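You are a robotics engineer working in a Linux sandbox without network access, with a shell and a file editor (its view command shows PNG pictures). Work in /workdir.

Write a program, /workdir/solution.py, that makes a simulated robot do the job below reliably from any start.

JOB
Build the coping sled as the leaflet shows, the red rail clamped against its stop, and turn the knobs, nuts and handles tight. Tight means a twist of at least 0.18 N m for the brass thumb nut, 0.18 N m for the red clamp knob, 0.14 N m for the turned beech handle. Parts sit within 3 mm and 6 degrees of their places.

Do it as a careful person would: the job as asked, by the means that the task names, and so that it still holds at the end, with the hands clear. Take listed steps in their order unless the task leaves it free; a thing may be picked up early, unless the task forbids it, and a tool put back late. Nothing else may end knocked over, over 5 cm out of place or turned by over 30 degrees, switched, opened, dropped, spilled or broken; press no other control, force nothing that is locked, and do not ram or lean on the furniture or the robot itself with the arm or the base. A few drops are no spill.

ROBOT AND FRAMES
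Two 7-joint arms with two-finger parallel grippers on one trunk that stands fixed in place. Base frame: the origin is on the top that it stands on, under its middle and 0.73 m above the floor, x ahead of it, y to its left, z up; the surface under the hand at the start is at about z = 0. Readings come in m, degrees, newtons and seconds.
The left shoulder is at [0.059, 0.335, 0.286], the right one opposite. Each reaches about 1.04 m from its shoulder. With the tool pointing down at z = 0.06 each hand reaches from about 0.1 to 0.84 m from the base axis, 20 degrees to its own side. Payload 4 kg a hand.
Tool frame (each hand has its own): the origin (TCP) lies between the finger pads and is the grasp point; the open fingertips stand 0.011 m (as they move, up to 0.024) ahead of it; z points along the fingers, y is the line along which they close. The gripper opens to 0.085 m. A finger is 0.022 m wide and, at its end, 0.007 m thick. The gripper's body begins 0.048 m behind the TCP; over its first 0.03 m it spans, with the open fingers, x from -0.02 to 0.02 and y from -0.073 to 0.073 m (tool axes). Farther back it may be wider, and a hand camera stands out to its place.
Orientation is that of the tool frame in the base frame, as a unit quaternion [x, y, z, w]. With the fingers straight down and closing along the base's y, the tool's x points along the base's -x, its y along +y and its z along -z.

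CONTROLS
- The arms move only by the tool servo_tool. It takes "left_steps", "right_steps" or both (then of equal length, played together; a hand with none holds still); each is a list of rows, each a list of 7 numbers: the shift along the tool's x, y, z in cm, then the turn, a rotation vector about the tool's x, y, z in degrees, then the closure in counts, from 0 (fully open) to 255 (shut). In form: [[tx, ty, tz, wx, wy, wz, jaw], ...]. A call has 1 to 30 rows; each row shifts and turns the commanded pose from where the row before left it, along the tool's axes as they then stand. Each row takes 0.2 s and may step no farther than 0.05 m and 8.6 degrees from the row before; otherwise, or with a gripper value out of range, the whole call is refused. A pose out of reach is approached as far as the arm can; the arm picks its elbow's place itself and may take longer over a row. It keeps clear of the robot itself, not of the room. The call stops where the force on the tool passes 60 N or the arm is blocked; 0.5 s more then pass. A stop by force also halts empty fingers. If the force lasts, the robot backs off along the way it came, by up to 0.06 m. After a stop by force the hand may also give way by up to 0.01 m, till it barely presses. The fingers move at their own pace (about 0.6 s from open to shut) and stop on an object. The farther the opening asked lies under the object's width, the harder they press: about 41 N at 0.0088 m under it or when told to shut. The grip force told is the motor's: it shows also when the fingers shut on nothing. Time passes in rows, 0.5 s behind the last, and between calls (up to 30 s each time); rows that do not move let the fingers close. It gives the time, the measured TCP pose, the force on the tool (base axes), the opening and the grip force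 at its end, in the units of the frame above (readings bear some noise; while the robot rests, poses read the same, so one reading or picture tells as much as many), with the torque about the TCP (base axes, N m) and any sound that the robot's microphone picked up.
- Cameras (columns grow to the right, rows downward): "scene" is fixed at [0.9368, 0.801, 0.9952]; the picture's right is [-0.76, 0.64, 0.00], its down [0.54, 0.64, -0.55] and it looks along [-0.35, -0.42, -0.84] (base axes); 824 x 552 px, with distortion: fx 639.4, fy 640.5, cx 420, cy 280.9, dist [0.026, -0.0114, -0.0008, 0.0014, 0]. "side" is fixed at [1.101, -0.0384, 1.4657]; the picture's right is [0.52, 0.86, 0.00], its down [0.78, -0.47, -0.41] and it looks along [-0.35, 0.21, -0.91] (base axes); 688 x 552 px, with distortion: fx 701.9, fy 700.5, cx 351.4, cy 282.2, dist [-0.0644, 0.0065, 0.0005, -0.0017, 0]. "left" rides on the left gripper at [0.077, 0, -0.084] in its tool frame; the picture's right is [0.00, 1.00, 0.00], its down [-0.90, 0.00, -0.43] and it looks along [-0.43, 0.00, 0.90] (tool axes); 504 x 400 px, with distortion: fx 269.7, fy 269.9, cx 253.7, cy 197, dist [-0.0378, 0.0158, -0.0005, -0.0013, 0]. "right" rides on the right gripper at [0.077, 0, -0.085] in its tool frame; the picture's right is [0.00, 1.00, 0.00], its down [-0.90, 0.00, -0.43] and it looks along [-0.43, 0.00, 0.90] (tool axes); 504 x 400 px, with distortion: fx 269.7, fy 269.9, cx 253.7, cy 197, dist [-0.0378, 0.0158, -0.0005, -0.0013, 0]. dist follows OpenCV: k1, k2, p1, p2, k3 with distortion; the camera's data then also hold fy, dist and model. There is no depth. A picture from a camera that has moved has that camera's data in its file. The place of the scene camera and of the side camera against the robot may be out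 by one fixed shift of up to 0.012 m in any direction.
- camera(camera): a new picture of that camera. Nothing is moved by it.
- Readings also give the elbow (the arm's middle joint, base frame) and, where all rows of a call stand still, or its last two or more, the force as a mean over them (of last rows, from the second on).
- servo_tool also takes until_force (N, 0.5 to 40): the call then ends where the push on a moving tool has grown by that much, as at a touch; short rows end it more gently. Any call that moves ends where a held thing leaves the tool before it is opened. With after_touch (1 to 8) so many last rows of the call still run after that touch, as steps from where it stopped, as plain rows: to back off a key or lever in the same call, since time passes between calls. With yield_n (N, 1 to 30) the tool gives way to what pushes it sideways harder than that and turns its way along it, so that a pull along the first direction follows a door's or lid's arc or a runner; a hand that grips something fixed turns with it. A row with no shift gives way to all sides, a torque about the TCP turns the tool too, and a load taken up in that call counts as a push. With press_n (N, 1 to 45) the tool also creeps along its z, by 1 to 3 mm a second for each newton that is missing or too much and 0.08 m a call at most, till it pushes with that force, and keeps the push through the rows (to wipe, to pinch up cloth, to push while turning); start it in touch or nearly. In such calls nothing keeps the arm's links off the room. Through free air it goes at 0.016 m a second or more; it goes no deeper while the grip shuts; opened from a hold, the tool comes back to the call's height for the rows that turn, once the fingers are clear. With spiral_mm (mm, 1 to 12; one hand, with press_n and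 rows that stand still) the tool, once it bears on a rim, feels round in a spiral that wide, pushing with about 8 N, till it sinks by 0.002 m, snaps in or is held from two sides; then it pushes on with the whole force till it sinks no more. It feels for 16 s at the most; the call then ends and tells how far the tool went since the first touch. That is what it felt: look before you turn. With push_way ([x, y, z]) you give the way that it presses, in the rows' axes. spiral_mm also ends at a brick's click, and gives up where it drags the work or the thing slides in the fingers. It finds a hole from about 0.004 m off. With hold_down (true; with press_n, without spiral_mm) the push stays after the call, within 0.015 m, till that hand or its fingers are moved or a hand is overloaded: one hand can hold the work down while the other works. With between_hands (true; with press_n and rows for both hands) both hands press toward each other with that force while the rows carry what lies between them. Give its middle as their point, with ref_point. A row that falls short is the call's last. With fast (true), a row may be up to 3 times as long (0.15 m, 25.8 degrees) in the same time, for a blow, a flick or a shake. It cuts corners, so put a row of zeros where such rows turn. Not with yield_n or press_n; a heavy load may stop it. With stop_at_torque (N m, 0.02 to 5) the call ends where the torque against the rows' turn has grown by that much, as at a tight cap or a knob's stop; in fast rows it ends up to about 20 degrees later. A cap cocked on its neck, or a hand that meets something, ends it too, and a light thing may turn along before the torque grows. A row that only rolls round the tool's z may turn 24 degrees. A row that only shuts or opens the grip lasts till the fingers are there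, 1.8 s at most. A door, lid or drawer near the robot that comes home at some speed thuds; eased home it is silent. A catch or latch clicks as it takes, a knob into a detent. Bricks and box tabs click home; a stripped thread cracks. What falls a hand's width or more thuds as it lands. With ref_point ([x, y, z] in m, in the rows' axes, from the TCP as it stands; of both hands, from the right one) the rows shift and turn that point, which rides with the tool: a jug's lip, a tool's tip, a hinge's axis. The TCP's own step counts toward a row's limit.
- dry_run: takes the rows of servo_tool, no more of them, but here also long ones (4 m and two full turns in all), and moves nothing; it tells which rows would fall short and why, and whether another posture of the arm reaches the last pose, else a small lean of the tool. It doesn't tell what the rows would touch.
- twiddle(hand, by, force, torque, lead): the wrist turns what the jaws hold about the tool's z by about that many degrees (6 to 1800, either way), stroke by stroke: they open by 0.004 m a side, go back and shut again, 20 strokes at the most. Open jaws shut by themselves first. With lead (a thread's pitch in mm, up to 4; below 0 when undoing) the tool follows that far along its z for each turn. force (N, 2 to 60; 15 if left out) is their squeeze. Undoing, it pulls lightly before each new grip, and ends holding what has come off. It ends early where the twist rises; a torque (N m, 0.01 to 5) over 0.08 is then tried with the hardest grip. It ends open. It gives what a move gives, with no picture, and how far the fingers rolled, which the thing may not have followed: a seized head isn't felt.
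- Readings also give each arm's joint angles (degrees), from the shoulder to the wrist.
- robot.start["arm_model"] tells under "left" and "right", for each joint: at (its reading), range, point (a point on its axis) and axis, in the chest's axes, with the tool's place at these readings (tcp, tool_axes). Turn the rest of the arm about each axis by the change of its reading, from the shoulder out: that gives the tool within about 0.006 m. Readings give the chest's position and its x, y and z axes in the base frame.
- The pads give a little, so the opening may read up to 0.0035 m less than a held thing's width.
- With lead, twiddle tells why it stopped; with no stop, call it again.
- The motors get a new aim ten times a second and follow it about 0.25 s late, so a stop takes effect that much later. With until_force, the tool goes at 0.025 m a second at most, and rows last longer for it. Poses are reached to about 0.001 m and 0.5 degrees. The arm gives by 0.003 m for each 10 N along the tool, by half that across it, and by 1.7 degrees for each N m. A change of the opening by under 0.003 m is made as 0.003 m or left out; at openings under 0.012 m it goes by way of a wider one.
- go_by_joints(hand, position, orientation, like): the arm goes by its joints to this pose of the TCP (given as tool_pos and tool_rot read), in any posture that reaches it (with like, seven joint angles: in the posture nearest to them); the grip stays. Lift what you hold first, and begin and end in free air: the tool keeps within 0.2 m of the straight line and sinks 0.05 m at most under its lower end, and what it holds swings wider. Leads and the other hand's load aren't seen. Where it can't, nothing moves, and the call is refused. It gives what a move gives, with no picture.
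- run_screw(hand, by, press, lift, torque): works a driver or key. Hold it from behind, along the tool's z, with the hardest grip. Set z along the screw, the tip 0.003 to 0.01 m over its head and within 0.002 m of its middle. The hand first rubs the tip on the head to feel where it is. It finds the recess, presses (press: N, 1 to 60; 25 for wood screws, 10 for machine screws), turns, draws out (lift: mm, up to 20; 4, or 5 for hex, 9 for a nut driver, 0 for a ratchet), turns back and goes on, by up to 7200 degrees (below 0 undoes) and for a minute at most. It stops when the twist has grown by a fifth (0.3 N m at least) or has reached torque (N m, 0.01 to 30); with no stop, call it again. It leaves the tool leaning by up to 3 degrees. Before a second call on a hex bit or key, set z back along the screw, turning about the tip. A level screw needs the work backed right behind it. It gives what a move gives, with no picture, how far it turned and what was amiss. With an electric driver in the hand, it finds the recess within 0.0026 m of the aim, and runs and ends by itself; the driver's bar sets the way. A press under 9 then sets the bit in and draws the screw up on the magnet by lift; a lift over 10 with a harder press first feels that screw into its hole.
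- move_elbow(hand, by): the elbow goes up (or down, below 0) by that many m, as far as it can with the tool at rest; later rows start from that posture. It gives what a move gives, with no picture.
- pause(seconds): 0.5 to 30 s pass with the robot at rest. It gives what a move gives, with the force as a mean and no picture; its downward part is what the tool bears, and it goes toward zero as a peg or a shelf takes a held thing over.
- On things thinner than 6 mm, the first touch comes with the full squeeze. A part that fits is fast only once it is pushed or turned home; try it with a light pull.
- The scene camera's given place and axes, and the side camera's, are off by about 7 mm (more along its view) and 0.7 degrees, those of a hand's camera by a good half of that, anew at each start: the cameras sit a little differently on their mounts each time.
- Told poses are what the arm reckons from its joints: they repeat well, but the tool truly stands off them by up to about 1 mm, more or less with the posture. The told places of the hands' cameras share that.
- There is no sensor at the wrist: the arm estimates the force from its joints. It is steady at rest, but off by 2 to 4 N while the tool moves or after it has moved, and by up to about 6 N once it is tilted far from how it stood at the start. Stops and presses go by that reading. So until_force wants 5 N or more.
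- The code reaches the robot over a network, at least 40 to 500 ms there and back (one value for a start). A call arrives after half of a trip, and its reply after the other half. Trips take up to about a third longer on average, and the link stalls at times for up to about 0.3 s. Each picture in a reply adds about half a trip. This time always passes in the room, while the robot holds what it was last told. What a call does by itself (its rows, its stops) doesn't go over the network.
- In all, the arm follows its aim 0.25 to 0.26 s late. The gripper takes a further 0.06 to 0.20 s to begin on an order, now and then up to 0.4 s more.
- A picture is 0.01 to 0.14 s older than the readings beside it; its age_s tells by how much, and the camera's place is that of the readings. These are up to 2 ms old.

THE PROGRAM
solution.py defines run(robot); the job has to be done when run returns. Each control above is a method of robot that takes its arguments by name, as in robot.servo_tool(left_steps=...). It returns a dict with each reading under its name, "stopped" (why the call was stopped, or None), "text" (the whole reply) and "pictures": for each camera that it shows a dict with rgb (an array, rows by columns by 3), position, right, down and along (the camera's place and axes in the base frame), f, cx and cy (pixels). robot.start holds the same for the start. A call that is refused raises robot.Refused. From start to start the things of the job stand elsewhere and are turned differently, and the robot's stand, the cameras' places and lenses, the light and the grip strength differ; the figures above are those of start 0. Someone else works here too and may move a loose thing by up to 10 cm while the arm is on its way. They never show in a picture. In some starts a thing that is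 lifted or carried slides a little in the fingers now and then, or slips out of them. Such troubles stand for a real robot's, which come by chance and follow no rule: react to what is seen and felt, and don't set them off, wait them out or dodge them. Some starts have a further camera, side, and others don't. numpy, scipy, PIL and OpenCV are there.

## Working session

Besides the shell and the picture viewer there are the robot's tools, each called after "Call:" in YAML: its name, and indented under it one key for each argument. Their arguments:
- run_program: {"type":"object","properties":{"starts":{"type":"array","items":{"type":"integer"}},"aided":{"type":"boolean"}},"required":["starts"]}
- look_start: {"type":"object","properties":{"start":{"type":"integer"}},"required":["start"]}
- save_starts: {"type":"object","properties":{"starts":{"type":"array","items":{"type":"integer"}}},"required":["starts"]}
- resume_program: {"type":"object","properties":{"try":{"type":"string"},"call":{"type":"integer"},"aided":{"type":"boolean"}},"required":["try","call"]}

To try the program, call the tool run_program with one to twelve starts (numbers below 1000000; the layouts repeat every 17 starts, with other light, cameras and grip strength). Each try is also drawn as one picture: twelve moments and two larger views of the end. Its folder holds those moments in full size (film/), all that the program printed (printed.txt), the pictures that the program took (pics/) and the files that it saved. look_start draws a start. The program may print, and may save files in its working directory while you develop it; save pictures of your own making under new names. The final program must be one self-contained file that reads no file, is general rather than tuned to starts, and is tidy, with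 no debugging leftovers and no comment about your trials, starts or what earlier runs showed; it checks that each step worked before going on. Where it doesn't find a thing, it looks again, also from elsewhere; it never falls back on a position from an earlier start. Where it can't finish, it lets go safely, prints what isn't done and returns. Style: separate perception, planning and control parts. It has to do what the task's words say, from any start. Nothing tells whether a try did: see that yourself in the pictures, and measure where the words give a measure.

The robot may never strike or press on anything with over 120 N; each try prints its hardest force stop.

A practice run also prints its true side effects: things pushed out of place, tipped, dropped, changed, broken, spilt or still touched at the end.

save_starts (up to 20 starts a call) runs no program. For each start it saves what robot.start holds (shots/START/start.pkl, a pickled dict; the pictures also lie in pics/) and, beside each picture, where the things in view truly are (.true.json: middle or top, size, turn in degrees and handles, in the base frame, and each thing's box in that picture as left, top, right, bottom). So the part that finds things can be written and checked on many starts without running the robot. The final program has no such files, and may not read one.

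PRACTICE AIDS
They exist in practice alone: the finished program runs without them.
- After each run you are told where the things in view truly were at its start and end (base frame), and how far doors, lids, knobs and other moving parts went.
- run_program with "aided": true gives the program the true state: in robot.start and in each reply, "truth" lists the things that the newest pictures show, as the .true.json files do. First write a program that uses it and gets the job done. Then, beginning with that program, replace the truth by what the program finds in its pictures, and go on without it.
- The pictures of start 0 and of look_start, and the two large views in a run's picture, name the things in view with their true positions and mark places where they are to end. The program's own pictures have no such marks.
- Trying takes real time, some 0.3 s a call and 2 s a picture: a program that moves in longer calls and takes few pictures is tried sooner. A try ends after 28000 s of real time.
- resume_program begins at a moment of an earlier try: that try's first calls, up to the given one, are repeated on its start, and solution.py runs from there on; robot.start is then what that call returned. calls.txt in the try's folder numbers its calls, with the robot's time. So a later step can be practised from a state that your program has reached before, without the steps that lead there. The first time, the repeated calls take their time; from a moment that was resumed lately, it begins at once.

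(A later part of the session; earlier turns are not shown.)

```bash
cd /workdir; cat src/14_kit.py src/34_plans.py
```

```text
BASE_TOP, MAT_TOP = 12.0, 8.5  # mm
CLAMP_STUDS = [(side * 38.5, -20) for side in (-1, 1)]
DOWELS = [(side * 38.5, -62) for side in (-1, 1)]
VISOR_STUDS = [(side * 115, 66) for side in (-1, 1)]
HANDLE_STUDS = [(side * 115, -48) for side in (-1, 1)]
PEG_HOLES = [(38.5, 22), (38.5, 64)]
MAT_PINS = {16.5: [(120, -95), (60, -95), (120, 25), (60, 25), (115, 92), (35, 92), (-110, 25), (-110, 92)],
            20.5: [(120, -35), (60, -35), (0, -35), (-60, -35)]}  # by the height of their tops


def base_shape():
    shape = Shape().box((289.6, 179.6, BASE_TOP), (0, 0, BASE_TOP / 2)).box((31.8, 9.8, 10), (0, -82, 17))
    for places, radius, top in ((CLAMP_STUDS, 3.5, 56), (DOWELS, 3.5, 21.5), (VISOR_STUDS, 2.8, 74),
                                (HANDLE_STUDS, 3.3, 24)):
        for at in places:
            shape.lathe([(BASE_TOP, radius), (top - 1, radius), (top, radius - 0.6)], at, rims=(1,))
    for at in PEG_HOLES:
        shape.hole(4.0, BASE_TOP, 1, at)
    return shape


def pin_mat_shape():
    shape = Shape().box((309.6, 249.6, MAT_TOP), (0, 0, MAT_TOP / 2))
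    for top, places in MAT_PINS.items():
        for at in places:
            shape.cylinder(2.3, MAT_TOP, top, at, rims=(1,))
    return shape


def block_mat_shape():
    shape = Shape().box((309.6, 249.6, MAT_TOP), (0, 0, MAT_TOP / 2))
    for y in (50, 100):
        shape.box((22, 22, 32), (-110, y, MAT_TOP + 16)).hole(4.1, MAT_TOP + 32, 1, (-110, y))
    for x in (-60, 60):
        shape.add_block((x - 5, x + 5), (-122, -68), (MAT_TOP, 18.5))
    return shape


def leaflet_shape():
    """A card that leans back from its foot, with the room behind it and the frames of its lowest pictures."""
    face, across, up = axes = turn(NORTH, -30).T
    shape = Shape().box((3, 420, 297), up * 153 - face * 1.5, axes)
    shape.add_solid([(x, y, z) for y in (-208, 208) for x, z in ((-3, 0), (-151, 0), (-151, 256))])
    frames = [((y, 12), (y, 100)) for y in (-121, -41, 80)] + [((y, 15), (y, 83)) for y in (85, 195)]
    frames += [((-201, 100), (201, 100)), ((85, 15), (195, 15)), ((85, 83), (195, 83))]
    for start, end in np.array(frames) @ (across, up):
        shape.add_creases(np.linspace(start, end, 16), unit(end - start), face, face, 50, 50)
    return shape


def block_shape(size, hole_radius=0.0, hole_y=0.0):
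    shape = Shape(spacing=4.0).box(size)
    for side in (-1, 1) if hole_radius else ():
        shape.bore(hole_radius, size[2], (0, side * hole_y))
    return shape


def ring_shape(radius, height, hole_radius):
    return Shape().cylinder(radius, -height / 2, height / 2).bore(hole_radius, height)


def knob_shape():
    shape = Shape(coloured=4).star(18.2, 2.65, 0.4, 13.1)
    return shape.cylinder(10.9, -13.1, 0.4, rims=(-1,)).hole(4.3, -13.1, -1)


def nut_shape():
    return Shape(coloured=2).cylinder(13.1, -3, 8).cylinder(7.5, -8, -3, rims=(-1,)).bore(2.7, 16)


def peg_shape():
    shape = Shape().cylinder(7.7, 9.2, 21.5).cylinder(3.7, -19.5, 9.2, rims=(-1,))
    return shape.lathe([(-21.5, 2.6), (-19.5, 3.7)], rims=())


def handle_shape():
    shape = Shape(coloured=2).lathe([(-14.4, 10.1), (6.4, 15.8), (26, 16), (31.3, 14.8), (37.6, 7.7)], rims=(1,))
    return shape.lathe([(-37.6, 14.7), (-14.4, 10.1)], rims=(-1,)).hole(4.4, -37.6, -1)


@dataclass
class Kind:
    """A sort of thing. Blocks are long along y, round things stand along z."""
    shape: Shape
    colour: str
    form: str  # "round", "block", or "board" for what stands level on the bench and isn't picked up
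    count: int = 1
    either_way_up: bool = False
    clear_score: float = 0.62  # a find that scores this much needs no second opinion
    lying: float = 90  # the tilt at which it comes to rest when it falls over
    lobes: int = 24  # how many turns about z leave it the same
    least_score: float = 0.36  # if it scores less where it should be, it is not there

    def __post_init__(self):
        if self.form == "block":
            self.either_way_up, self.lobes = True, 2

    @property
    def rolls(self):
        return self.lobes == 24

    @property
    def height(self):
        return np.ptp(self.shape.corners[:, 2])


KINDS = {
    "base": Kind(base_shape(), "blue", "board"),
    "pin mat": Kind(pin_mat_shape(), "mat", "board"),
    "block mat": Kind(block_mat_shape(), "mat", "board"),
    "leaflet": Kind(leaflet_shape(), "paper", "board"),
    "visor": Kind(block_shape((47.7, 280, 7.7), 3.4, 115), "amber", "block"),
    "rail": Kind(block_shape((36.1, 166, 21.4)), "orange", "block"),
    "fence": Kind(block_shape((39.9, 76, 11.6), 4.0, 21), "walnut", "block", 2),
    "backer": Kind(block_shape((36.1, 76, 21.6), 4.0, 21), "pine", "block"),
    "bar": Kind(block_shape((26, 115.2, 11.5), 4.1, 38.5), "metal", "block"),
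    "knob": Kind(knob_shape(), "red", "round", 2, clear_score=0.52, lying=58, lobes=6),
    "handle": Kind(handle_shape(), "beech", "round", 2, clear_score=0.55, lying=88),
    "nut": Kind(nut_shape(), "brass", "round", 2, lying=44),
    "peg": Kind(peg_shape(), "yellow", "round", 2, clear_score=0.55, lying=82),
    "collar": Kind(ring_shape(10, 9.8, 4.5), "black", "round", 2, True),
    "washer": Kind(ring_shape(10, 4.8, 3.8), "white", "round", 2, True),
    "pillar": Kind(ring_shape(9, 40, 3.4), "metal", "round", 2, True, 0.55, least_score=0.29),
}


@dataclass(eq=False)
class Place:
    """Where a part belongs, in the frame of the sled's base and in millimetres."""
    name: str
    at: tuple  # the part's middle
    height: float
    travel: float  # from where it first meets its studs, holes or neighbours down to its seat
    drop: float = 0  # how far it may be left to slide down by itself
    yaw: float = 0
    pitch: float = 0  # of its thread
    turns: float = 0  # that take it down its thread
    slide: float = 0  # it is lowered so far short of its stop, along the base's y, and then pushed up to it

    @property
    def pose(self):
        return Pose(turn(UP, self.yaw), np.r_[self.at, self.height] * MM)

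    def upright(self, on_base, height):
        """A pose near this one that stands upright over the place, at a height."""
        return Pose(swing(on_base.axis, UP) @ on_base.R, np.r_[self.pose.t[:2], height])

    def misses(self, on_base):
        """How far a pose lies aside of the place and above it (mm), and by how many degrees it is turned."""
        kind, offset = KINDS[self.name], self.pose.local(on_base.t) / MM
        tilt = min(on_base.tilt, 180 - on_base.tilt) if kind.either_way_up else on_base.tilt
        yaw = wrap(2 * (heading(on_base.R[:, 1]) - heading(self.pose.R[:, 1]))) / 2 if kind.form == "block" else 0
        return np.hypot(*offset[:2]), offset[2], np.hypot(tilt, yaw)

    def seats(self, on_base):
        aside, above, turned = self.misses(on_base)
        return np.hypot(aside, above) < 2.4 and turned < (2.5 if KINDS[self.name].form == "block" else 5)

    def threads(self, on_base):
        """Whether a part in this pose sits on the place's threaded stud, at any height."""
        aside, above, turned = self.misses(on_base)
        return self.pitch and aside < 5 and -3 < above < self.travel + 2 and turned < 10


LEAFLET = [
    *(Place("fence", (x, -41), 18.6, travel=43.4, drop=3) for x, _ in CLAMP_STUDS),
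    Place("backer", (38.5, 43), 23.6, travel=0),
    Place("rail", (0, 6), 23.6, travel=12, slide=2),
    *(Place("peg", at, 25.9, travel=30.2, drop=13) for at in PEG_HOLES),
    *(Place("collar", at, 29.6, travel=31.4, drop=14) for at in CLAMP_STUDS),
    Place("bar", (0, -20), 40.6, travel=21.4, drop=3, yaw=90),
    *(Place("knob", at, 59.7, travel=9.4, pitch=1.25, turns=6) for at in CLAMP_STUDS),
    *(Place("pillar", at, 32.6, travel=61.4, drop=14) for at in VISOR_STUDS),
    Place("visor", (0, 66), 56.6, travel=21.4, drop=3, yaw=90),
    *(Place("washer", at, 63.1, travel=13.4, drop=9) for at in VISOR_STUDS),
    *(Place("nut", at, 73.6, travel=8.4, pitch=1.0, turns=6) for at in VISOR_STUDS),
    *(Place("handle", at, 50.2, travel=11.4, pitch=1.25, turns=3) for at in HANDLE_STUDS),
]


def place_goal(place, base):
    kind = KINDS[place.name]
    count = 24 if kind.form == "round" else 2
    poses = stacked([(base.pose @ place.pose).turned(UP, 360 * k / count) for k in range(count)])
    return Goal(poses, place.drop * MM, place=place, base=base.pose)


def free_spots(thing, scene, relief, away):
    """Flat spots within the mats' span and their costs. The best are roomy, within the left arm's reach and, for a
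    part that may roll, well in from the bench's ends."""
    mats = np.vstack([mat.corners for mat in scene.mats])
    xs = np.arange(mats[:, 0].min() + 0.03, mats[:, 0].max() - 0.05, 0.008)
    ys = np.arange(mats[:, 1].min(), mats[:, 1].max() + 0.06, 0.008)
    spots = np.array(list(itertools.product(xs, ys, [0.0])))
    spots[:, 2] = relief.height(spots)
    distance = np.linalg.norm(spots - thing.pose.t, axis=1)
    costs = sum(8 * (relief.height(spots, margin) - spots[:, 2]).clip(0, 0.03) for margin in (30, 45, 60, 90))
    costs = costs + 1.5 * distance + 3 * (0.5 - spots[:, 0]).clip(0) + 8 * (spots[:, 0] - 0.62).clip(0)
    costs += 30 * (np.linalg.norm((spots - SHOULDERS["left"])[:, :2], axis=1) - 0.64).clip(0)
    costs += 4 * thing.kind.rolls * (np.linalg.norm(spots - scene.base.pose.t, axis=1) - 0.28).clip(0)
    usable = (spots[:, 2] < (MAT_TOP + 0.5) * MM) & (distance > away)
    return spots[usable], costs[usable]


def rest_goal(thing, tilt, scene, relief, away=0.0):
    """Poses in which a part can be set down at a tilt on free ground, to be taken anew."""
    kind = thing.kind
    spins = (0, 90, 180, 270) if 0 < tilt < 180 else (0,)
    turns = [turn(UP, yaw) @ turn(NORTH, tilt) @ turn(UP, spin) for yaw in range(0, 360, 30) for spin in spins]
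    spots, spot_costs = free_spots(thing, scene, relief, away)
    footprint = np.vstack([kind.shape.skin, kind.shape.skin + 0.008 * unit(kind.shape.skin)])
    poses, costs, chosen = [], [], []
    for k in np.argsort(spot_costs):
        if len(chosen) < 4 and all(np.linalg.norm(spots[k] - other) > 0.04 for other in chosen):
            level = [R for R in turns if np.ptp(relief.height(spots[k] + footprint @ R.T)) < 0.0005]
            chosen += [spots[k]] * (len(level) > len(turns) / 4)
            poses += [Pose(R, spots[k] - UP * (kind.shape.corners @ R[2]).min()) for R in level]
            costs += [spot_costs[k]] * len(level)
    poses = stacked(poses)
    if tilt == 0:
        return Goal(poses, 0.001, np.array(costs))
    from_top = Pose([turn(UP, heading(axis)) @ turn(NORTH, 225) for axis in poses.axis], poses.t)
    return Goal(poses, 0.011, costs + 2 * arm_costs("left", from_top, relief, 0))


def plan_for(thing, place, scene, limit):
    """The next move that brings a part toward its place: straight there, or to a rest from which that is easier."""
    around, with_it, kind = scene.relief(thing), scene.relief(), thing.kind
    found = None
    if not place.pitch or thing.pose.tilt < 8:
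        found = best_move(thing, place_goal(place, scene.base), around, with_it, limit)
    rests = [(0, 1.5)] if thing.name != "peg" else []
    rests += [(tilt, 6.0) for tilt in {kind.lying, 90} if kind.form == "round"]
    for tilt, still_to_do in rests:
        still_to_do += thing.rests * (abs(thing.pose.tilt - tilt) < 35)
        limit = found.cost if found else limit
        if still_to_do + 0.5 < limit:
            goal = rest_goal(thing, tilt, scene, around)
            found = best_move(thing, replace(goal, costs=goal.costs + still_to_do), around, with_it, limit) or found
    return found


def plan_hold(part, place, scene):
    """The move that takes hold of a part on its thread, to screw it on from there."""
    goal = Goal(alike(part.kind, part.pose), place=place, base=scene.base.pose)
    move = best_move(part, goal, scene.relief(part), scene.relief())
    return move and replace(move, start=move.end)


def plan_clearing(parts, scene):
    """The move that takes the nearest thing that can be taken away from around some parts."""
    def gap(thing):
        return min(part.distance(thing.pose(thing.shape.skin)).min() for part in parts)

    for thing in sorted((thing for thing in scene.loose if thing not in parts), key=gap):
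        if gap(thing) < 0.05 and thing.rests < 3:
            around = scene.relief(thing)
            for tilt in (0, thing.kind.lying) if thing.name != "peg" else (thing.kind.lying,):
                move = best_move(thing, rest_goal(thing, tilt, scene, around, 0.1), around, scene.relief())
                if move:
                    return move
    return None


def plan(place, scene):
    """The best next move toward filling a place, if there is any."""
    parts, found = [part for part in scene.loose if part.name == place.name], None
    for part in parts:
        found = plan_for(part, place, scene, found.cost if found else np.inf) or found
    return found or parts and plan_clearing(parts, scene)


def looks_at(spot, hand, relief):
    """Upright tool poses from which a hand's camera sees a spot from different sides, well off anything tall."""
    looks = []
    for yaw, aside in ((90, 0.04), (0, 0.01), (-90, 0.04), (180, -0.03)):
        over = np.r_[np.clip(spot[0], 0.28, 0.66), spot[1], 0.17] + turn(UP, yaw) @ (aside, 0, 0)
        poses = stacked([pointing_down(over + x * EAST, yaw) for x in sorted(np.arange(-0.1, 0.2, 0.02), key=abs)])
        free = (arm_costs(hand, poses, relief, 0) < 1) & (relief.height(poses.t, 170) < 0.15)
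        looks += [poses[k] for k in np.flatnonzero(free)[:1]]
    return looks
```

```bash
cd /workdir; cat src/32_grips.py src/22_fit.py; cat dev/rail1.py dev/r47b.py
```

```text
MOST_TILT, MOST_SLOPE = 63, 24  # degrees: of the fingers from upright, of the line between them from level
MOST_CROSSING = 0.65  # how far a hand may go from its shoulder toward the other arm's side
TAKE_ROOM = ((0.008, 4, 0.0), (0.005, 2, 0.3), (0.003, 1, 0.9))  # gap beside each pad, margin round it (mm), cost
LEAVE_ROOM = ((0.004, 4, 0.0), (0.003, 2, 0.3), (0.002, 1, 0.9))


@dataclass
class Goal:
    """Where a part may be set down: any of these poses, each at its cost."""
    poses: Pose
    drop: float = 0.0
    costs: np.ndarray = 0.0
    place: Place = None  # none for a rest on the way
    base: Pose = None  # where the sled's base stood when the poses were worked out

    @property
    def screwed(self):
        return bool(self.place and self.place.pitch)


@dataclass
class Move:
    """One taking and setting down of a part."""
    cost: float
    hand: str
    part: Thing
    start: Pose  # the part's pose
    grip: Pose  # the tool's pose in the part's frame
    width: float
    take_gap: float
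    goal: Goal
    end: Pose
    leave_gap: float
    drop: float


def alike(kind, pose):
    """The poses in which a part fills the same space as in this one."""
    if kind.rolls and 5 < pose.tilt < 175:
        pose = pose.turned(UP, signed_angle(pose.R[:, 0], np.cross(UP, pose.axis), pose.axis))
    ends = [pose, pose.turned(EAST, 180)] if kind.either_way_up else [pose]
    return stacked([end.turned(UP, 360 * k / kind.lobes) for end in ends for k in range(kind.lobes)])


def width_across(kind, across):
    return round(np.ptp(kind.shape.corners[:, across]), 4)


@functools.lru_cache(None)
def grips(name, across, lean):
    """Ways to pinch a part across one of its axes with the fingers leaning so far: its width there, and the tool's
    poses in the part's frame with their costs."""
    frame, width = swing(NORTH, np.eye(3)[across]), width_across(KINDS[name], across)
    corners = KINDS[name].shape.corners @ frame
    sides = [corners[side * corners[:, 1] > width / 2 - 0.0004] for side in (-1, 1)]
    left, _, low = np.max([side.min(0) for side in sides], axis=0)
    right, _, high = np.min([side.max(0) for side in sides], axis=0)
    face = np.array(list(itertools.product(np.linspace(left, right, int((right - left) / 0.003) + 1), [0],
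                                           np.linspace(low, high, 12))))
    step, count = (0.006, min(int(right / 0.006), 9)) if right > 0.015 else (0.0025, 5)
    tips = np.array(list(itertools.product(step * np.arange(-count, count + 1), [0],
                                           np.arange(max(low - 0.009, high - 0.03), high + 0.008, 0.00125))))
    R = turn(NORTH, lean) @ turn(EAST, 180)
    sideways, _, ahead = np.moveaxis((face - tips[:, None]) @ R, -1, 0)
    covered = (np.min([PAD[0] / 2 - np.abs(sideways), -ahead, ahead + PAD[2]], axis=0) / 0.002).clip(0, 1) + 1e-9
    hold = covered.mean(1) * (high - low) * max((right - left) / PAD[0], 1)
    ideal = min(high - low, 0.014)
    aside, depth, middle = ((covered * value).sum(1) / covered.sum(1) for value in (sideways, -ahead, face[:, 0]))
    costs = 1.5 * (1 - hold / ideal).clip(0) + 20 * np.abs(aside) + 8 * depth + 150 * middle ** 2
    firm = hold > max(0.35 * ideal, 0.002)
    places = (tips[firm] - fingertip(width) * R[:, 2]) @ frame.T
    return width, Pose(np.tile(frame @ R, (len(places), 1, 1)), places), costs[firm]


def needed_lift(relief, tools, width, margin):
    """For tool poses that differ by small shifts: how far each has to rise for the hand to clear the things."""
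    lift = np.full(len(tools.t), -1.0)
    low, high = tools.t.min(0), tools.t.max(0)
    spread = 30 * int(np.ceil(((high - low)[:2].max() / 2 / MM + 10) / 30))
    for points, more in hand_points(round(width, 4)):
        points, gap = points @ tools.R[0].T, (1 + more) * MM
        points = points[relief.height(points + (low + high) / 2, spread) + gap > points[:, 2] + low[2]]
        if len(points):
            lift = np.maximum(lift, relief.lift(tools.t[:, None] + points, margin + more, gap))
    return lift


def arm_costs(hand, tools, relief, tilt_weight, roll_room=0):
    """What it costs an arm to stand at each tool pose and to hover over it; infinite where it can't."""
    low, high = Posture(hand, tools), Posture(hand, raised(tools, 0.15))
    strain = np.max([low.strain(), high.strain(), low.strain(np.abs(low.roll) + roll_room)], axis=0)
    tilt, slope = 180 - tools.tilt, np.abs(90 - angle_between(tools.R[..., 1], UP))
    costs = strain ** 2 + tilt_weight * (tilt / 45) ** 2 + (slope / 25) ** 2 + np.abs(low.roll) / 1500
    own_side = np.all([(spot[..., 1] - SHOULDERS[hand][1]) * np.sign(-SHOULDERS[hand][1]) < MOST_CROSSING
                       for spot in (tools.t, low.wrist)], axis=0)
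    possible = own_side & (strain < 1) & (tilt < MOST_TILT) & (slope < MOST_SLOPE) & (low.lift(relief) < 0)
    return np.where(possible, costs, np.inf)


def best_ends(poses, pose_costs, tools, costs, width, reliefs, rooms, drop):
    """For each grip (a tool pose in the part's frame, with its cost so far): the cheapest of the part's poses in
    which the hand has room, as its cost, its index, the gap to open by and the height to let go at."""
    best = np.full((4, len(costs)), np.inf)
    shut_relief, open_relief = reliefs
    for index in np.argsort(pose_costs):
        for gap, margin, room_cost in rooms:
            cost = costs + pose_costs[index] + room_cost
            tried = np.flatnonzero((cost < best[0]) & (cost < best[0].min() + 1.2))
            if len(tried) and width + 2 * gap <= FULL_OPENING + 0.001:
                placed = poses[index] @ tools[tried]
                lift = np.maximum(needed_lift(shut_relief, placed, width, margin),
                                  needed_lift(open_relief, placed, width + 2 * gap, margin)).clip(0)
                cost = np.where(lift <= drop, cost[tried] + 60 * lift, np.inf)
                better = cost < best[0, tried]
                best[:, tried[better]] = np.array(np.broadcast_arrays(cost, index, gap, lift))[:, better]
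    return best


def best_move(thing, goal, around, with_it, limit=np.inf):
    """The cheapest way under the limit to take a part and set it at a goal, given the relief without and with it."""
    kind, starts, options = thing.kind, alike(thing.kind, thing.pose), []
    axes = [across for across in range(kind.rolls, 3) if width_across(kind, across) < FULL_OPENING - 0.006]
    for across, lean in itertools.product(axes, [0] if goal.screwed else range(-180, 180, 15)):
        width, tools, costs = grips(thing.name, across, lean)
        costs = costs + 1.5 * (across == 2)
        if goal.screwed:
            on_axis = (np.hypot(*tools.t[:, :2].T) < 1e-6) & (across == 1)
            tools, costs = tools[on_axis], costs[on_axis]
        for hand in SHOULDERS if len(costs) else ():
            typical = tools[costs.argmin()]
            taking = arm_costs(hand, starts @ typical, with_it, 0.6)
            setting = arm_costs(hand, goal.poses @ typical, around, 1.0, 100 * goal.screwed) + goal.costs
            setting += thing.failed_by.count(hand) * bool(goal.place)
            options.append((costs.min() + taking.min() + setting.min(), hand, width, tools, costs, taking, setting))
    found = None
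    for least, hand, width, tools, costs, taking, setting in sorted(options, key=lambda option: option[0]):
        if least >= limit:
            break
        take = best_ends(starts, taking, tools, costs, width, (around, with_it), TAKE_ROOM, 0)
        leave = best_ends(goal.poses, setting, tools, take[0], width, (around, around), LEAVE_ROOM, goal.drop)
        for k in np.argsort(leave[0])[:20]:
            if leave[0, k] < limit:
                start, end = starts[int(take[1, k])], goal.poses[int(leave[1, k])]
                if np.isfinite(arm_costs(hand, stacked([start, end]) @ tools[k], around, 0)).all():
                    limit = leave[0, k]
                    found = Move(limit, hand, thing, start, tools[k], width, take[2, k], goal, end, *leave[2:, k])
    return found


def near(pose, degrees, shift, axes=np.eye(3), pivot=None):
    """A prior that keeps a fit near a pose, with the spreads of its turns about and its shifts along the axes."""
    spreads = np.r_[np.broadcast_to(np.radians(degrees), 3), np.broadcast_to(shift, 3)]
    rows = np.kron(np.eye(2), axes.T) * 2 / spreads[:, None]
    if pivot is not None:
        rows[3:, :3] = np.cross(pivot - pose.t, rows[3:, 3:])
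    return lambda fitted: (rows, rows @ pose.step_from(fitted))


def levelled(pose):
    """The nearest pose that stands level on the bench."""
    return Pose(swing(pose.axis, UP) @ pose.R, pose.t * (1, 1, 0))


def on_bench(pose, degrees=90.0, shift=1.0):
    """The prior of a board that may have slid so far."""
    return near(levelled(pose), (0.02, 0.02, degrees), (shift, shift, 0.00005))


def resting(part):
    """The prior of a part that may have been nudged where it lies."""
    return near(part.pose, (2, 2, 6) if part.pose.tilt < 1 else 5, (0.004, 0.004, 0.0003))


def placed(part):
    """The prior of a part that has been let go of in its place."""
    return near(part.pose, (2, 2, 10), 0.003)


def fit(thing, views, others=(), prior=None, reaches=(5, 3, 2, 2, 1.5)):
    """Moves a thing until its outline lies on the edges in the views. The prior gives (rows, misses) for a pose."""
    for reach in reaches:
        normal, right = np.diag([30.0] * 3 + [3e4] * 3), np.zeros(6)
        for view in views:
            edges = find_edges(thing, view, others, reach)
            rows, weights = edges.rows(thing.pose.t), edges.weights(0.7 * reach)
            normal += rows.T @ (rows * weights[:, None])
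            right += rows.T @ (edges.offsets * weights)
        if prior:
            rows, misses = prior(thing.pose)
            normal += rows.T @ rows
            right += rows.T @ misses
        thing = thing.at(thing.pose.nudged(np.linalg.solve(normal, right)))
    return thing


def shown_core(thing, view, others):
    """Rows and columns of those points of a thing's body that a view shows."""
    core = thing.pose(thing.shape.core)
    rows, columns, shown = view.cells(view.project(core))
    shown &= ~hidden(core, view.pose.t, in_the_way(thing, view, others))
    return rows[shown], columns[shown]


def shown_share(thing, view, others):
    return len(shown_core(thing, view, others)[0]) / len(thing.shape.core)


def judge(thing, views, others):
    """Sets the thing's score: the share of its outline that shows, less for a part of the wrong colour.
    Gives the evidence for it, which grows with the length of that outline."""
    edges = [find_edges(thing, view, others, 2) for view in views]
    thing.exposed = sum(each.expected.sum() for each in edges)
    thing.score = sum(each.matches(1.15) for each in edges) / (thing.exposed + 5)
    if thing.kind.form != "board":
        colours = np.concatenate([view.colour(thing.kind.colour)[shown_core(thing, view, others)] for view in views])
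        colour = (colours.sum() / 255 + 0.5) / (len(colours) + 3)
        thing.score *= 0.4 + 0.6 * min(colour / (0.05 if thing.kind.colour == "metal" else 0.4), 1)
    return (thing.score - 0.3) * thing.exposed


def camera_rows(edges, view):
    """How the offsets answer to a turn and a shift of the camera along its own axes."""
    return -edges.rows(view.pose.t) @ np.kron(np.eye(2), view.told.R)


def mount_prior(mount):
    return near(Pose(), 0.8, 0.008)(mount.error)


def colour_cast(views):
    """A camera's colour cast, from the bare bench, the mats and the base, which fill most of its pictures."""
    seen = np.vstack([view.tints[~view.blind][::173, :2] for view in views])
    middles = np.array([COLOURS[name][0][:2] for name in GROUND_COLOURS])

    def likelihood(cast):
        misses = ((seen[:, None] - middles - cast) ** 2).sum(-1)
        return np.log(0.02 + np.exp(-misses / 0.045 ** 2) @ (1, 0.6, 0.2)).sum()

    cast = np.array(max(itertools.product(np.arange(-0.24, 0.25, 0.03), repeat=2), key=likelihood))
    for radius in (0.07, 0.05, 0.04):
        misses = np.vstack([seen - middle - cast for middle in middles[:2]])
        cast += np.median(misses[np.linalg.norm(misses, axis=1) < radius], axis=0)
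    return tuple(cast)


def adjust(views, priors, scenery, reaches, mounts=()):
    """Fits each view's slack, the poses of the things that have priors, and the given mounts, all together."""
    block = {id(item): np.arange(6 * k, 6 * k + 6) for k, item in enumerate([*mounts, *views, *priors])}

    def add(items, rows, misses, weights=1.0):
        index = np.concatenate([block[id(item)] for item in items])
        normal[np.ix_(index, index)] += (rows.T * weights) @ rows
        right[index] += (rows.T * weights) @ misses

    for reach in reaches:
        normal, right = np.zeros((6 * len(block),) * 2), np.zeros(6 * len(block))
        for mount in mounts:
            add([mount], *mount_prior(mount))
        for thing, prior in priors.items():
            add([thing], *prior(thing.pose))
        for view in views:
            add([view], *near(Pose(), 0.07, 0.0006)(view.slack))
            movers = [view.mount, view] if mounts else [view]
            if mounts:
                edges = find_edges(view.fingers, view, [], reach)
                add([view.mount], camera_rows(edges, view), edges.offsets, 0.3 * edges.weights(0.6 * reach))
            for thing in priors:
                if view.inside(view.project(thing.pose(thing.shape.core)), 0).any():
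                    edges = find_edges(thing, view, [other for other in scenery if other is not thing], reach)
                    rows = np.hstack([camera_rows(edges, view)] * len(movers) + [edges.rows(thing.pose.t)])
                    add([*movers, thing], rows, edges.offsets, edges.weights(0.6 * reach))
        step = np.linalg.solve(normal, right)
        for mount in mounts:
            mount.error = mount.error.nudged(step[block[id(mount)]])
        for view in views:
            view.slack = view.slack.nudged(step[block[id(view)]])
        for thing in priors:
            thing.pose = thing.pose.nudged(step[block[id(thing)]])


def fit_in_hand(load, view):
    """A held part's pose in the tool's frame. It is taken to sit as before unless the view shows that it slid."""
    tool, before = view.tool, load.at(view.tool @ load.pose)
    pads = tool(UP * (fingertip(view.width) - 0.007))
    askew = 2.5 if load.name == "peg" else 0.7  # a peg's short head doesn't make it stand square between the pads
    firm = fit(before, [view], (), near(before.pose, (askew, 2, 0.5), np.array([0.6, 0.3, 0.4]) * MM, tool.R, pads))
    candidates = [firm]
    for slid in (0, 0.003, 0.007):
        start = before.at(before.pose.shifted(-slid * UP))
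        sliding = near(start.pose, (askew, 6, 1), np.array([2, 0.4, 0]) * MM + 0.004 * np.abs(tool.R[2]), tool.R, pads)
        candidates.append(fit(start, [view], (), sliding, (8, 6, 4, 3, 2, 2, 1.5)))
    for thing in candidates:
        judge(thing, [view], ())
    best = max(candidates, key=lambda thing: thing.score + 0.08 * (thing is firm)
               - 0.02 * np.degrees(np.linalg.norm(thing.pose.step_from(before.pose)[:3])))
    return best.at(tool.inverse() @ best.pose)
def rail_at(arm,tag):
    r=arm.robot.camera(camera=arm.hand); t=r['truth']
    if isinstance(t,dict): t=t.get('things',t.get(arm.hand,list(t.values())[0]))
    g=lambda n:[x for x in t if x['name']==n][0]
    b,rl,bar=g('sled base'),g('red trial rail'),g('clamp bar')
    dbg(tag,'base',b['centre'][:2],b['yaw'],'rail',rl['centre'],rl['yaw'],'bar',bar['centre'],bar['tilt'],'tcp',arm.told.t.round(4),'F',arm.reading('contact_force'),'T',arm.twist,'w',arm.width,'j7',arm.roll,level=0)
def run(robot):
    arm=Arm(robot,'left'); w=width_across(KINDS['knob'],1); arm.opening=w-SQUEEZE
    rail_at(arm,'start')
    low=arm.told.t[2]-0.0015
    for k in range(9):
        if CFG.get('soft'):
            steps=[along(-LEAN),STILL,*rolling(-240),STILL,STILL,STILL,STILL,STILL]
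            arm.play(steps,[w+0.012]*(len(steps)-4)+[w+0.006,w+0.003,w,arm.opening])
        else: arm.regrip(LEAN,240,w)
        rail_at(arm,'regrip')
        s=arm.stroke(240,1.25*MM); rail_at(arm,'stroke%d'%s)
        if s and k>5: break
    arm.regrip(0.002,60*round((arm.roll+45)/60),w); rail_at(arm,'regrip')
    print(arm.tighten(0)); rail_at(arm,'tight')
    arm.play([along(-LEAN/2)]); arm.open(w+0.008); rail_at(arm,'open')
    arm.play([along(-0.04)]*2); rail_at(arm,'up')
from rp import *
from mont import mont
run='022_start47'; P=pics(run)
st=pickle.load(open('/workdir/runs/019_start30/state00.pkl','rb'))
mounts={h:Mount(U(a[0])) for h,a in st['arms'].items()}
views=[View(picture(f),mounts[hand_of(f)],0.085,None) for f in P[:15]]
sc=Scene(); sc.learn(views)
sc.things=[t for t in sc.things if t.kind.form=='board']
for p in LEAFLET[:9]: sc.things.append(Thing(p.name,KINDS[p.name].shape,sc.base.pose@p.pose,1,p.pose,p))
rail=sc.named('rail')[0]
Q=[f for f in pics('024_start47') if int(os.path.basename(f).split('_')[0])>=302]
for f in [f for f in P if 270<int(os.path.basename(f).split('_')[0])<300]+Q[:6]+Q[-3:]:
    v=View(picture(f),mounts['left'],0.038,None)
    ok=sc.follow([v],0.04); s=sc.seen_again(rail,[v],1)
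    print(os.path.basename(f),ok,(sc.base.pose.t[:2]*1000).round(1),'share %.2f'%shown_share(rail,v,neighbours(rail,sc.things)), s and (round(s.score,2),(sc.on_base(s).t*1000).round(1)))
mont([P[[int(os.path.basename(f).split('_')[0]) for f in P].index(280)]]+Q[:2],'/tmp/m.png',3,1.2)
```

```bash
cd /workdir; cp data/solution_clean_v1.py solution.py; echo '{"print":0,"stop":99,"limit":3000}' > dev/cfg.json; cat dev/debug.py; cat dev/rp.py; ls runs; ls runs/024_start47/pics | head -40; cat runs/024_start47/log.txt | head -30
```

```text
# appended to the dev build only
import pickle, os, json, sys, time
CFG=json.load(open('/workdir/dev/cfg.json'))
_ALL=list(LEAFLET)
if CFG.get('only'): LEAFLET[:]=[_ALL[k] for k in CFG['only']]
_T0=time.time(); _LOG=open('log.txt','w'); _N=[0]; _JOB=[None]
def dbg(*a,level=1):
    msg=' '.join(str(x) for x in a)
    _LOG.write(msg+'\n'); _LOG.flush()
    if level<=CFG.get('print',0): print(msg,flush=True)
def _clock(job): return max(a.reply['clock'] for a in job.arms.values())
def _overlay(view,things,others,scale=2):
    im=cv2.resize(np.clip(view.smooth,0,255).astype(np.uint8),None,fx=scale,fy=scale,interpolation=cv2.INTER_CUBIC)
    for t in things:
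        e=find_edges(t,view,[o for o in others if o is not t] if not getattr(t,'_held',0) else [],2)
        uv=(view.project(e.points)+0.5)*scale-0.5
        good=e.clearness*np.exp(-e.offsets**2/2)
        for (u,v),g in zip(uv,good): cv2.circle(im,(int(round(u*8)),int(round(v*8))),8,(0,255,0) if g>0.4 else (255,0,255),-1,cv2.LINE_AA,3)
    return im
def dbg_views(tag,views,things,others=None):
    for v in views:
        _N[0]+=1
        cv2.imwrite(f'v{_N[0]:03d}_{tag}.jpg',_overlay(v,things,things if others is None else others)[...,::-1],[1,85])
def _d(a,b,R=np.eye(3)):
    s=a.step_from(b); return f'{(s[3:]*1000).round(1)} {np.degrees(s[:3]).round(1)}'
def dbg_watch(scene,arm,view,part,before):
    msg=f'   w{_N[0]+1:03d} base {scene.base.score:.2f}/{scene.base.exposed:.0f} {_d(scene.base.pose,before[0])} slack {((view.tool.t-arm.told.t)*1000).round(1)}'
    things=[scene.base]
    if part: msg+=f' | {part.name} {part.score:.2f} {_d(part.pose,before[1])}'; things.append(part)
    if arm.load:
        msg+=f' | held {arm.load.score:.2f} {_d(arm.load.pose,before[2])}'; l=view.load; l._held=1; things.append(l)
    dbg(msg,level=2); dbg_views('watch',[view],things,scene.things)
def dbg_move(job,m):
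    tk=m.start@m.grip; en=m.end@m.grip
    dbg(f'  t={_clock(job):.0f} move {m.part.name} {m.part.pose.t.round(3)} tilt {m.part.pose.tilt:.0f} sc {m.part.score:.2f} {m.hand} c{m.cost:.1f} tilts {180-tk.tilt:.0f}/{180-en.tilt:.0f} w{m.width*1000:.0f} gaps {m.take_gap*1000:.0f}/{m.leave_gap*1000:.0f} drop {m.drop*1000:.0f} -> {"place" if m.goal.place else "rest %.0f %s"%(m.end.tilt,m.end.t.round(3))}')
_P=lambda p:None if p is None else (p.R,p.t)
_U=lambda p:None if p is None else Pose(*p)
def dbg_step(job,place):
    k=_ALL.index(place)
    if k>=CFG.get('stop',99): return False
    st=dict(k=k,things=[(t.name,_P(t.pose),t.score,_P(t.on_base),t.rests,[_ALL.index(t.place)] if t.place else []) for t in job.scene.things],
        arms={h:(_P(a.mount.told),_P(a.mount.error),a.mount.cast,_P(a.correction),a.opening,a.parked) for h,a in job.arms.items()},clock=_clock(job))
    pickle.dump(st,open(f'state{k:02d}.pkl','wb'))
    dbg(f'STEP {k} {place.name} clock {_clock(job)} real {time.time()-_T0:.0f} cpu {time.process_time():.0f}')
    return True
def dbg_resume(job):
    _JOB[0]=job
    r=job.arms['left'].robot.start
    if r['clock']<1: return False
    import glob
    best=None
    for f in glob.glob(f"/workdir/runs/{CFG.get('resume','*')}/state*.pkl"):
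        st=pickle.load(open(f,'rb'))
        if st['clock']<r['clock']+0.3 and (best is None or st['clock']>best['clock']): best=st
    dbg('resume at',r['clock'],'from state',best['k'],best['clock'],level=0)
    for n,p,sc,ob,rests,pl in best['things']:
        t=Thing(n,KINDS[n].shape,_U(p),sc,_U(ob),_ALL[pl[0]] if pl else None,rests); job.scene.things.append(t)
    for h,(told,err,cast,cor,op,parked) in best['arms'].items():
        a=job.arms[h]; a.mount=Mount(_U(told),_U(err),cast); a.correction=_U(cor); a.opening=op; a.parked=parked
    return True
_STD=('clock','left_','right_','chest','left joints allow','right joints allow')
class _Spy:
    def __init__(s,r): s._r=r; s.start=r.start; s.Refused=r.Refused
    def __getattr__(s,n):
        f=getattr(s._r,n)
        def g(**k):
            r=f(**k)
            if n!='camera':
                x=[l for l in r['text'].splitlines() if l.strip() and not l.startswith(_STD)]
                x=[l for l in x if not l.startswith('Done')]
                if x: dbg('   >>',' | '.join(x)[:260],level=2)
            return r
        return g
_run=run
def run(robot):
    robot=_Spy(robot)
    if CFG.get('exp'):
        job=Job(robot); dbg_resume(job); g=dict(globals()); g.update(job=job,robot=robot); exec(open(CFG['exp']).read(),g)
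    else: _run(robot)

def dbg_after_screw(job,move):
    if not CFG.get('undo'): return
    arm=job.arms[move.hand]; w=move.width; lobed=move.part.name=='knob'
    def tz(n=4):
        v=[arm.twist]
        for k in range(n-1): arm.play([STILL]); v.append(arm.twist)
        return np.mean(v)
    def steps(tag,deg,n):
        out=[];z=[]
        for k in range(n):
            arm.play(rolling(deg)); out.append(tz()); z.append(arm.pose.t[2])
        dbg('  ',tag,np.round(out,2),'F',arm.reading('contact_force'),'w',arm.width,'dz',round((z[-1]-z[0])*1000,1),'j7',arm.roll,level=0)
    op=arm.opening; load=arm.load; arm.load=None
    dbg(move.part.name,level=0)
    arm.opening=w+0.012; arm.play([STILL]*2)
    if arm.roll>0: arm.play(rolling(-60))
    z0=job.seat(replace(move)).t[2] if False else None
    v=[]
    for k in range(8): arm.play([STILL]); v.append(arm.twist)
    dbg('   rest',np.round(v,2),level=0)
    steps('free fwd',4,6); steps('free back',-4,6)
    arm.opening=op; arm.play([STILL]*3); arm.play([along(LEAN)])
    if move.part.name=='nut': steps('slip fwd',4,14)
    arm.play([along(0.004)])
    steps('undo',-2,14); steps('loose back',-4,4); steps('redo',4,14)
    arm.play([along(-0.004-LEAN)])
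    arm.opening=w+0.012; arm.play([STILL]*2)
    r=arm.robot.twiddle(hand=arm.hand,by=90,torque=0.25,lead=move.goal.place.pitch); arm.reply=r
    dbg('   twiddle',[l for l in r['text'].splitlines() if not l.startswith(_STD)],level=0)
    arm.opening=op; arm.play([STILL]*3); arm.load=load


def dbg_final(scene,views,built):
    dbg_views('final',views,scene.things)
    for p in built:
        s=scene.seen_again(p,views)
        dbg('   final',p.name,'kept',np.round(p.place.misses(p.on_base),1),'seen',s and (round(s.score,2),np.round(p.place.misses(scene.on_base(s)),1)))

_survey=Job.survey; _learn=Scene.learn
def _s(job,attempt):
    if not job.scene.things and dbg_resume(job): return None
    return _survey(job,attempt)
Job.survey=_s
Scene.learn=lambda scene,views: True if views is None else _learn(scene,views)

_START=os.path.basename(os.getcwd()).split('start')[-1]
_SRNG=np.random.default_rng(int(_START) if _START.isdigit() else 0); _SLIPPED=collections.Counter(); _PICN=[0]
_look=Arm.look; _play=Arm.play; _take=Job.take; _review=Scene.review; _follow=Scene.follow
def _l(arm):
    v=_look(arm); v.n=_PICN[0]; v.hand=arm.hand; _PICN[0]+=1; return v
def _t(job,move):
    r=_take(job,move); k=_ALL.index(job.scene.open_places[0])
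    job.arms[move.hand].slip_now=r and _SLIPPED[k]<1 and _SRNG.random()<CFG.get('slip',{}).get(_START,0)
    job.arms[move.hand].slip_key=k
    return r
def _p(arm,steps,openings=None,**o):
    if arm.load and getattr(arm,'slip_now',False) and not o and not openings and arm.pose.t[2]>0.1 and np.abs(np.sum(steps,0)[:2]).max()>0.03 and len(steps)>4:
        k=int(_SRNG.integers(0,len(steps)-2)); w=arm.width+0.01; name=arm.load.name; arm.load=None; arm.slip_now=False; _SLIPPED[arm.slip_key]+=1
        _play(arm,steps[:k+3],[arm.opening]*k+[w]*len(steps[k:k+3])); arm.opening=w
        dbg('   INJECTED slip at',arm.pose.t.round(3))
        raise Mishap(f"the {name} slipped out",arm.pose.t)
    return _play(arm,steps,openings,**o)
_SN=[0]
def _snap(scene,views,**more):
    _SN[0]+=1
    pickle.dump(dict(things=[(t.name,_P(t.pose),t.score,_P(t.on_base),t.rests,[_ALL.index(t.place)] if t.place else []) for t in scene.things],
        views=[(v.n,v.hand,v.width,v.held and (v.held.name,_P(v.held.pose))) for v in views],mounts={v.hand:(_P(v.mount.told),_P(v.mount.error),v.mount.cast) for v in views},**more),open(f'snap{_N[0]+1:03d}.pkl','wb'))
def _r(scene,views,area,load=None):
    _snap(scene,views,area=area,load=load and load.name); scene._in=1
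    try: return _review(scene,views,area,load)
    finally: scene._in=0
def _fo(scene,views,reach,part=None,prior=resting):
    if not getattr(scene,'_in',0): _snap(scene,views,reach=reach,part=scene.things.index(part) if part in scene.things else None,prior=prior.__name__)
    return _follow(scene,views,reach,part,prior)
Arm.look=_l; Arm.play=_p; Job.take=_t; Scene.review=_r; Scene.follow=_fo
if CFG.get('patch'): exec(open(CFG['patch']).read())
# offline access to a run's states and pictures
from draw import *
import os,re
def calls(run): return [(int(l.split()[0]),float(l.split()[1]),l.split()[3]) for l in open(f'/workdir/runs/{run}/calls.txt') if l[0].isdigit() or l.strip()[:1].isdigit()]
def pics(run):
    fs=[(int(os.path.basename(f).split('_')[0]),f) for f in glob.glob(f'/workdir/runs/{run}/pics/*.png')]
    return [f for n,f in sorted(fs) if n>0]
def picture(f):
    p=json.load(open(f[:-4]+'.json')); p['rgb']=cv2.imread(f)[...,::-1].copy(); return p
U=lambda p:None if p is None else Pose(*p)
def state(run,k):
    st=pickle.load(open(f'/workdir/runs/{run}/state{k:02d}.pkl','rb')); sc=Scene()
    for n,p,s,ob,rests,pl in st['things']: sc.things.append(Thing(n,KINDS[n].shape,U(p),s,U(ob),LEAFLET[pl[0]] if pl else None,rests))
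    return sc,{h:Mount(U(a[0]),U(a[1]),a[2]) for h,a in st['arms'].items()},st['clock']
def hand_of(f): return f[:-4].split('_')[-1]
def snap(run,n):
    st=pickle.load(open(f'/workdir/runs/{run}/snap{n:03d}.pkl','rb')); sc=Scene(); P=pics(run)
    for nm,p,s,ob,rests,pl in st['things']: sc.things.append(Thing(nm,KINDS[nm].shape,U(p),s,U(ob),LEAFLET[pl[0]] if pl else None,rests))
    mounts={h:Mount(U(a[0]),U(a[1]),a[2]) for h,a in st['mounts'].items()}
    views=[View(picture(P[k]),mounts[h],w,held and Thing(held[0],KINDS[held[0]].shape,U(held[1]))) for k,h,w,held in st['views']]
    return sc,views,st
002_start0
003_start0
004_start0
004_start1
004_start2
004_start3
004_start4
004_start5
005_start10
005_start11
005_start12
005_start13
005_start14
005_start15
005_start16
005_start6
005_start7
005_start8
005_start9
006_start6
007_start0
008_start0
009_start0
010_start0
011_start0
011_start2
012_start0
013_start0
013_start2
013_start3
013_start4
014_start0
014_start2
014_start3
014_start4
015_start2
015_start4
016_start1
016_start2
016_start3
016_start4
017_start5
017_start6
017_start7
017_start8
018_start26
018_start27
018_start28
018_start29
019_start30
019_start31
019_start32
019_start33
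020_start36
020_start37
020_start39
020_start40
021_start34
021_start35
021_start38
021_start41
022_start42
022_start43
022_start44
022_start45
022_start46
022_start47
022_start48
022_start49
023_start31
023_start37
023_start49
024_start47
302_left.json
302_left.png
304_left.json
304_left.png
307_left.json
307_left.png
309_left.json
309_left.png
311_left.json
311_left.png
313_left.json
313_left.png
315_left.json
315_left.png
318_left.json
318_left.png
320_left.json
320_left.png
322_left.json
322_left.png
324_left.json
324_left.png
326_left.json
326_left.png
329_left.json
329_left.png
331_left.json
331_left.png
333_left.json
333_left.png
335_left.json
335_left.png
337_left.json
337_left.png
340_left.json
340_left.png
342_left.json
342_left.png
344_left.json
344_left.png
start base [0.587, 0.183] -100.0 rail [0.596, 0.182, 0.024] 79.0 bar [0.568, 0.186, 0.041] 0 tcp [0.5743 0.225  0.0862] F [-1.1  0.1  5.3] T -0.04 w 0.038 j7 70.8
regrip base [0.587, 0.183] -100.0 rail [0.596, 0.182, 0.024] 79.0 bar [0.568, 0.186, 0.041] 0 tcp [0.574  0.2244 0.0868] F [ 2.6 -0.1 -0.8] T -0.12 w 0.038 j7 -84.0
stroke0 base [0.587, 0.183] -100.0 rail [0.596, 0.182, 0.024] 79.0 bar [0.568, 0.186, 0.041] 0 tcp [0.5739 0.2246 0.0857] F [-2.7  3.5  9.1] T 0.04 w 0.038 j7 80.7
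regrip base [0.587, 0.183] -100.0 rail [0.596, 0.182, 0.024] 79.0 bar [0.568, 0.186, 0.041] 0 tcp [0.574  0.2245 0.0856] F [1.7 1.2 1.4] T -0.03 w 0.038 j7 -83.0
stroke0 base [0.587, 0.183] -100.0 rail [0.596, 0.182, 0.024] 79.0 bar [0.568, 0.186, 0.041] 0 tcp [0.5736 0.2245 0.085 ] F [-3.5  1.8  7.4] T 0.03 w 0.038 j7 79.4
regrip base [0.587, 0.183] -100.0 rail [0.596, 0.182, 0.024] 79.0 bar [0.568, 0.186, 0.041] 0 tcp [0.5738 0.2246 0.0858] F [ 2.3  0.4 -1.9] T -0.02 w 0.038 j7 -80.3
stroke0 base [0.587, 0.183] -100.0 rail [0.596, 0.182, 0.024] 79.0 bar [0.568, 0.186, 0.041] 0 tcp [0.5734 0.224  0.0849] F [-2.5  1.9  9.7] T 0.11 w 0.038 j7 76.0
regrip base [0.586, 0.183] -100.0 rail [0.595, 0.182, 0.024] 80.0 bar [0.567, 0.186, 0.041] 0 tcp [0.5737 0.2238 0.085 ] F [1.9 0.5 0.9] T -0.01 w 0.038 j7 -81.6
stroke0 base [0.586, 0.184] -100.0 rail [0.595, 0.182, 0.024] 79.0 bar [0.567, 0.186, 0.041] 0 tcp [0.5735 0.2248 0.084 ] F [-1.4  1.   9.3] T -0.13 w 0.038 j7 78.4
regrip base [0.586, 0.184] -100.0 rail [0.595, 0.182, 0.024] 79.0 bar [0.567, 0.186, 0.041] 0 tcp [0.5735 0.225  0.0837] F [0.8 1.1 0.3] T -0.18 w 0.038 j7 -83.6
stroke0 base [0.587, 0.184] -100.0 rail [0.595, 0.182, 0.024] 79.0 bar [0.567, 0.186, 0.041] 0 tcp [0.5732 0.224  0.0828] F [-2.5  2.   6. ] T 0.01 w 0.038 j7 81.4
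regrip base [0.586, 0.183] -100.0 rail [0.595, 0.182, 0.024] 80.0 bar [0.567, 0.186, 0.041] 0 tcp [0.5735 0.2243 0.0832] F [ 1.4 -0.5  0.7] T -0.11 w 0.038 j7 -83.9
stroke0 base [0.586, 0.183] -100.0 rail [0.595, 0.182, 0.024] 80.0 bar [0.567, 0.186, 0.041] 0 tcp [0.5733 0.2242 0.0823] F [-5.1  2.8  7.1] T 0.1 w 0.038 j7 80.2
regrip base [0.586, 0.183] -100.0 rail [0.595, 0.182, 0.024] 80.0 bar [0.567, 0.186, 0.041] 0 tcp [0.5733 0.224  0.0827] F [ 0.1 -0.8  1.1] T -0.13 w 0.038 j7 -81.6
stroke0 base [0.586, 0.183] -100.0 rail [0.595, 0.182, 0.024] 80.0 bar [0.567, 0.186, 0.041] 0 tcp [0.5733 0.2245 0.0813] F [-4.5  2.1  9.9] T -0.1 w 0.038 j7 76.0
regrip base [0.586, 0.183] -100.0 rail [0.595, 0.182, 0.024] 80.0 bar [0.567, 0.186, 0.041] 0 tcp [0.5733 0.2247 0.0816] F [-1.2 -0.4  1.8] T -0.07 w 0.038 j7 -84.0
stroke0 base [0.586, 0.183] -100.0 rail [0.595, 0.182, 0.024] 80.0 bar [0.567, 0.186, 0.041] 0 tcp [0.5731 0.2241 0.0808] F [-2.6  1.5  8.6] T -0.06 w 0.038 j7 79.0
regrip base [0.586, 0.183] -100.0 rail [0.595, 0.182, 0.024] 80.0 bar [0.567, 0.186, 0.041] 0 tcp [0.5738 0.2245 0.0806] F [-0.2  1.2 -0.4] T -0.07 w 0.038 j7 -84.0
stroke1 base [0.586, 0.183] -100.0 rail [0.595, 0.182, 0.024] 80.0 bar [0.567, 0.186, 0.041] 0 tcp [0.5737 0.2241 0.0801] F [0.1 1.7 0.8] T -0.18 w 0.038 j7 11.9
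regrip base [0.586, 0.183] -100.0 rail [0.595, 0.182, 0.024] 80.0 bar [0.567, 0.186, 0.041] 0 tcp [0.5729 0.2241 0.0819] F [-0.4 -0.4 -0.2] T 0.08 w 0.038 j7 -19.4
   twists [0.06 0.38 0.58] idle 0 ev 0.72 [-1.1  1.7  7.4]
tight base [0.587, 0.183] -100.0 rail [0.596, 0.181, 0.024] 79.0 bar [0.568, 0.186, 0.041] 0 tcp [0.5744 0.224  0.0818] F [-1.1  1.7  7.4] T 0.58 w 0.038 j7 -10.2
open base [0.587, 0.183] -100.0 rail [0.596, 0.181, 0.024] 79.0 bar [0.568, 0.186, 0.041] 0 tcp [0.5744 0.224  0.0818] F [-0.1  1.3  0.3] T -0.08 w 0.0448 j7 -9.8
up base [0.587, 0.183] -100.0 rail [0.596, 0.181, 0.024] 79.0 bar [0.568, 0.186, 0.041] 0 tcp [0.5736 0.2232 0.1599] F [ 0.4  0.4 -1.1] T -0.21 w 0.0448 j7 -12.5
```

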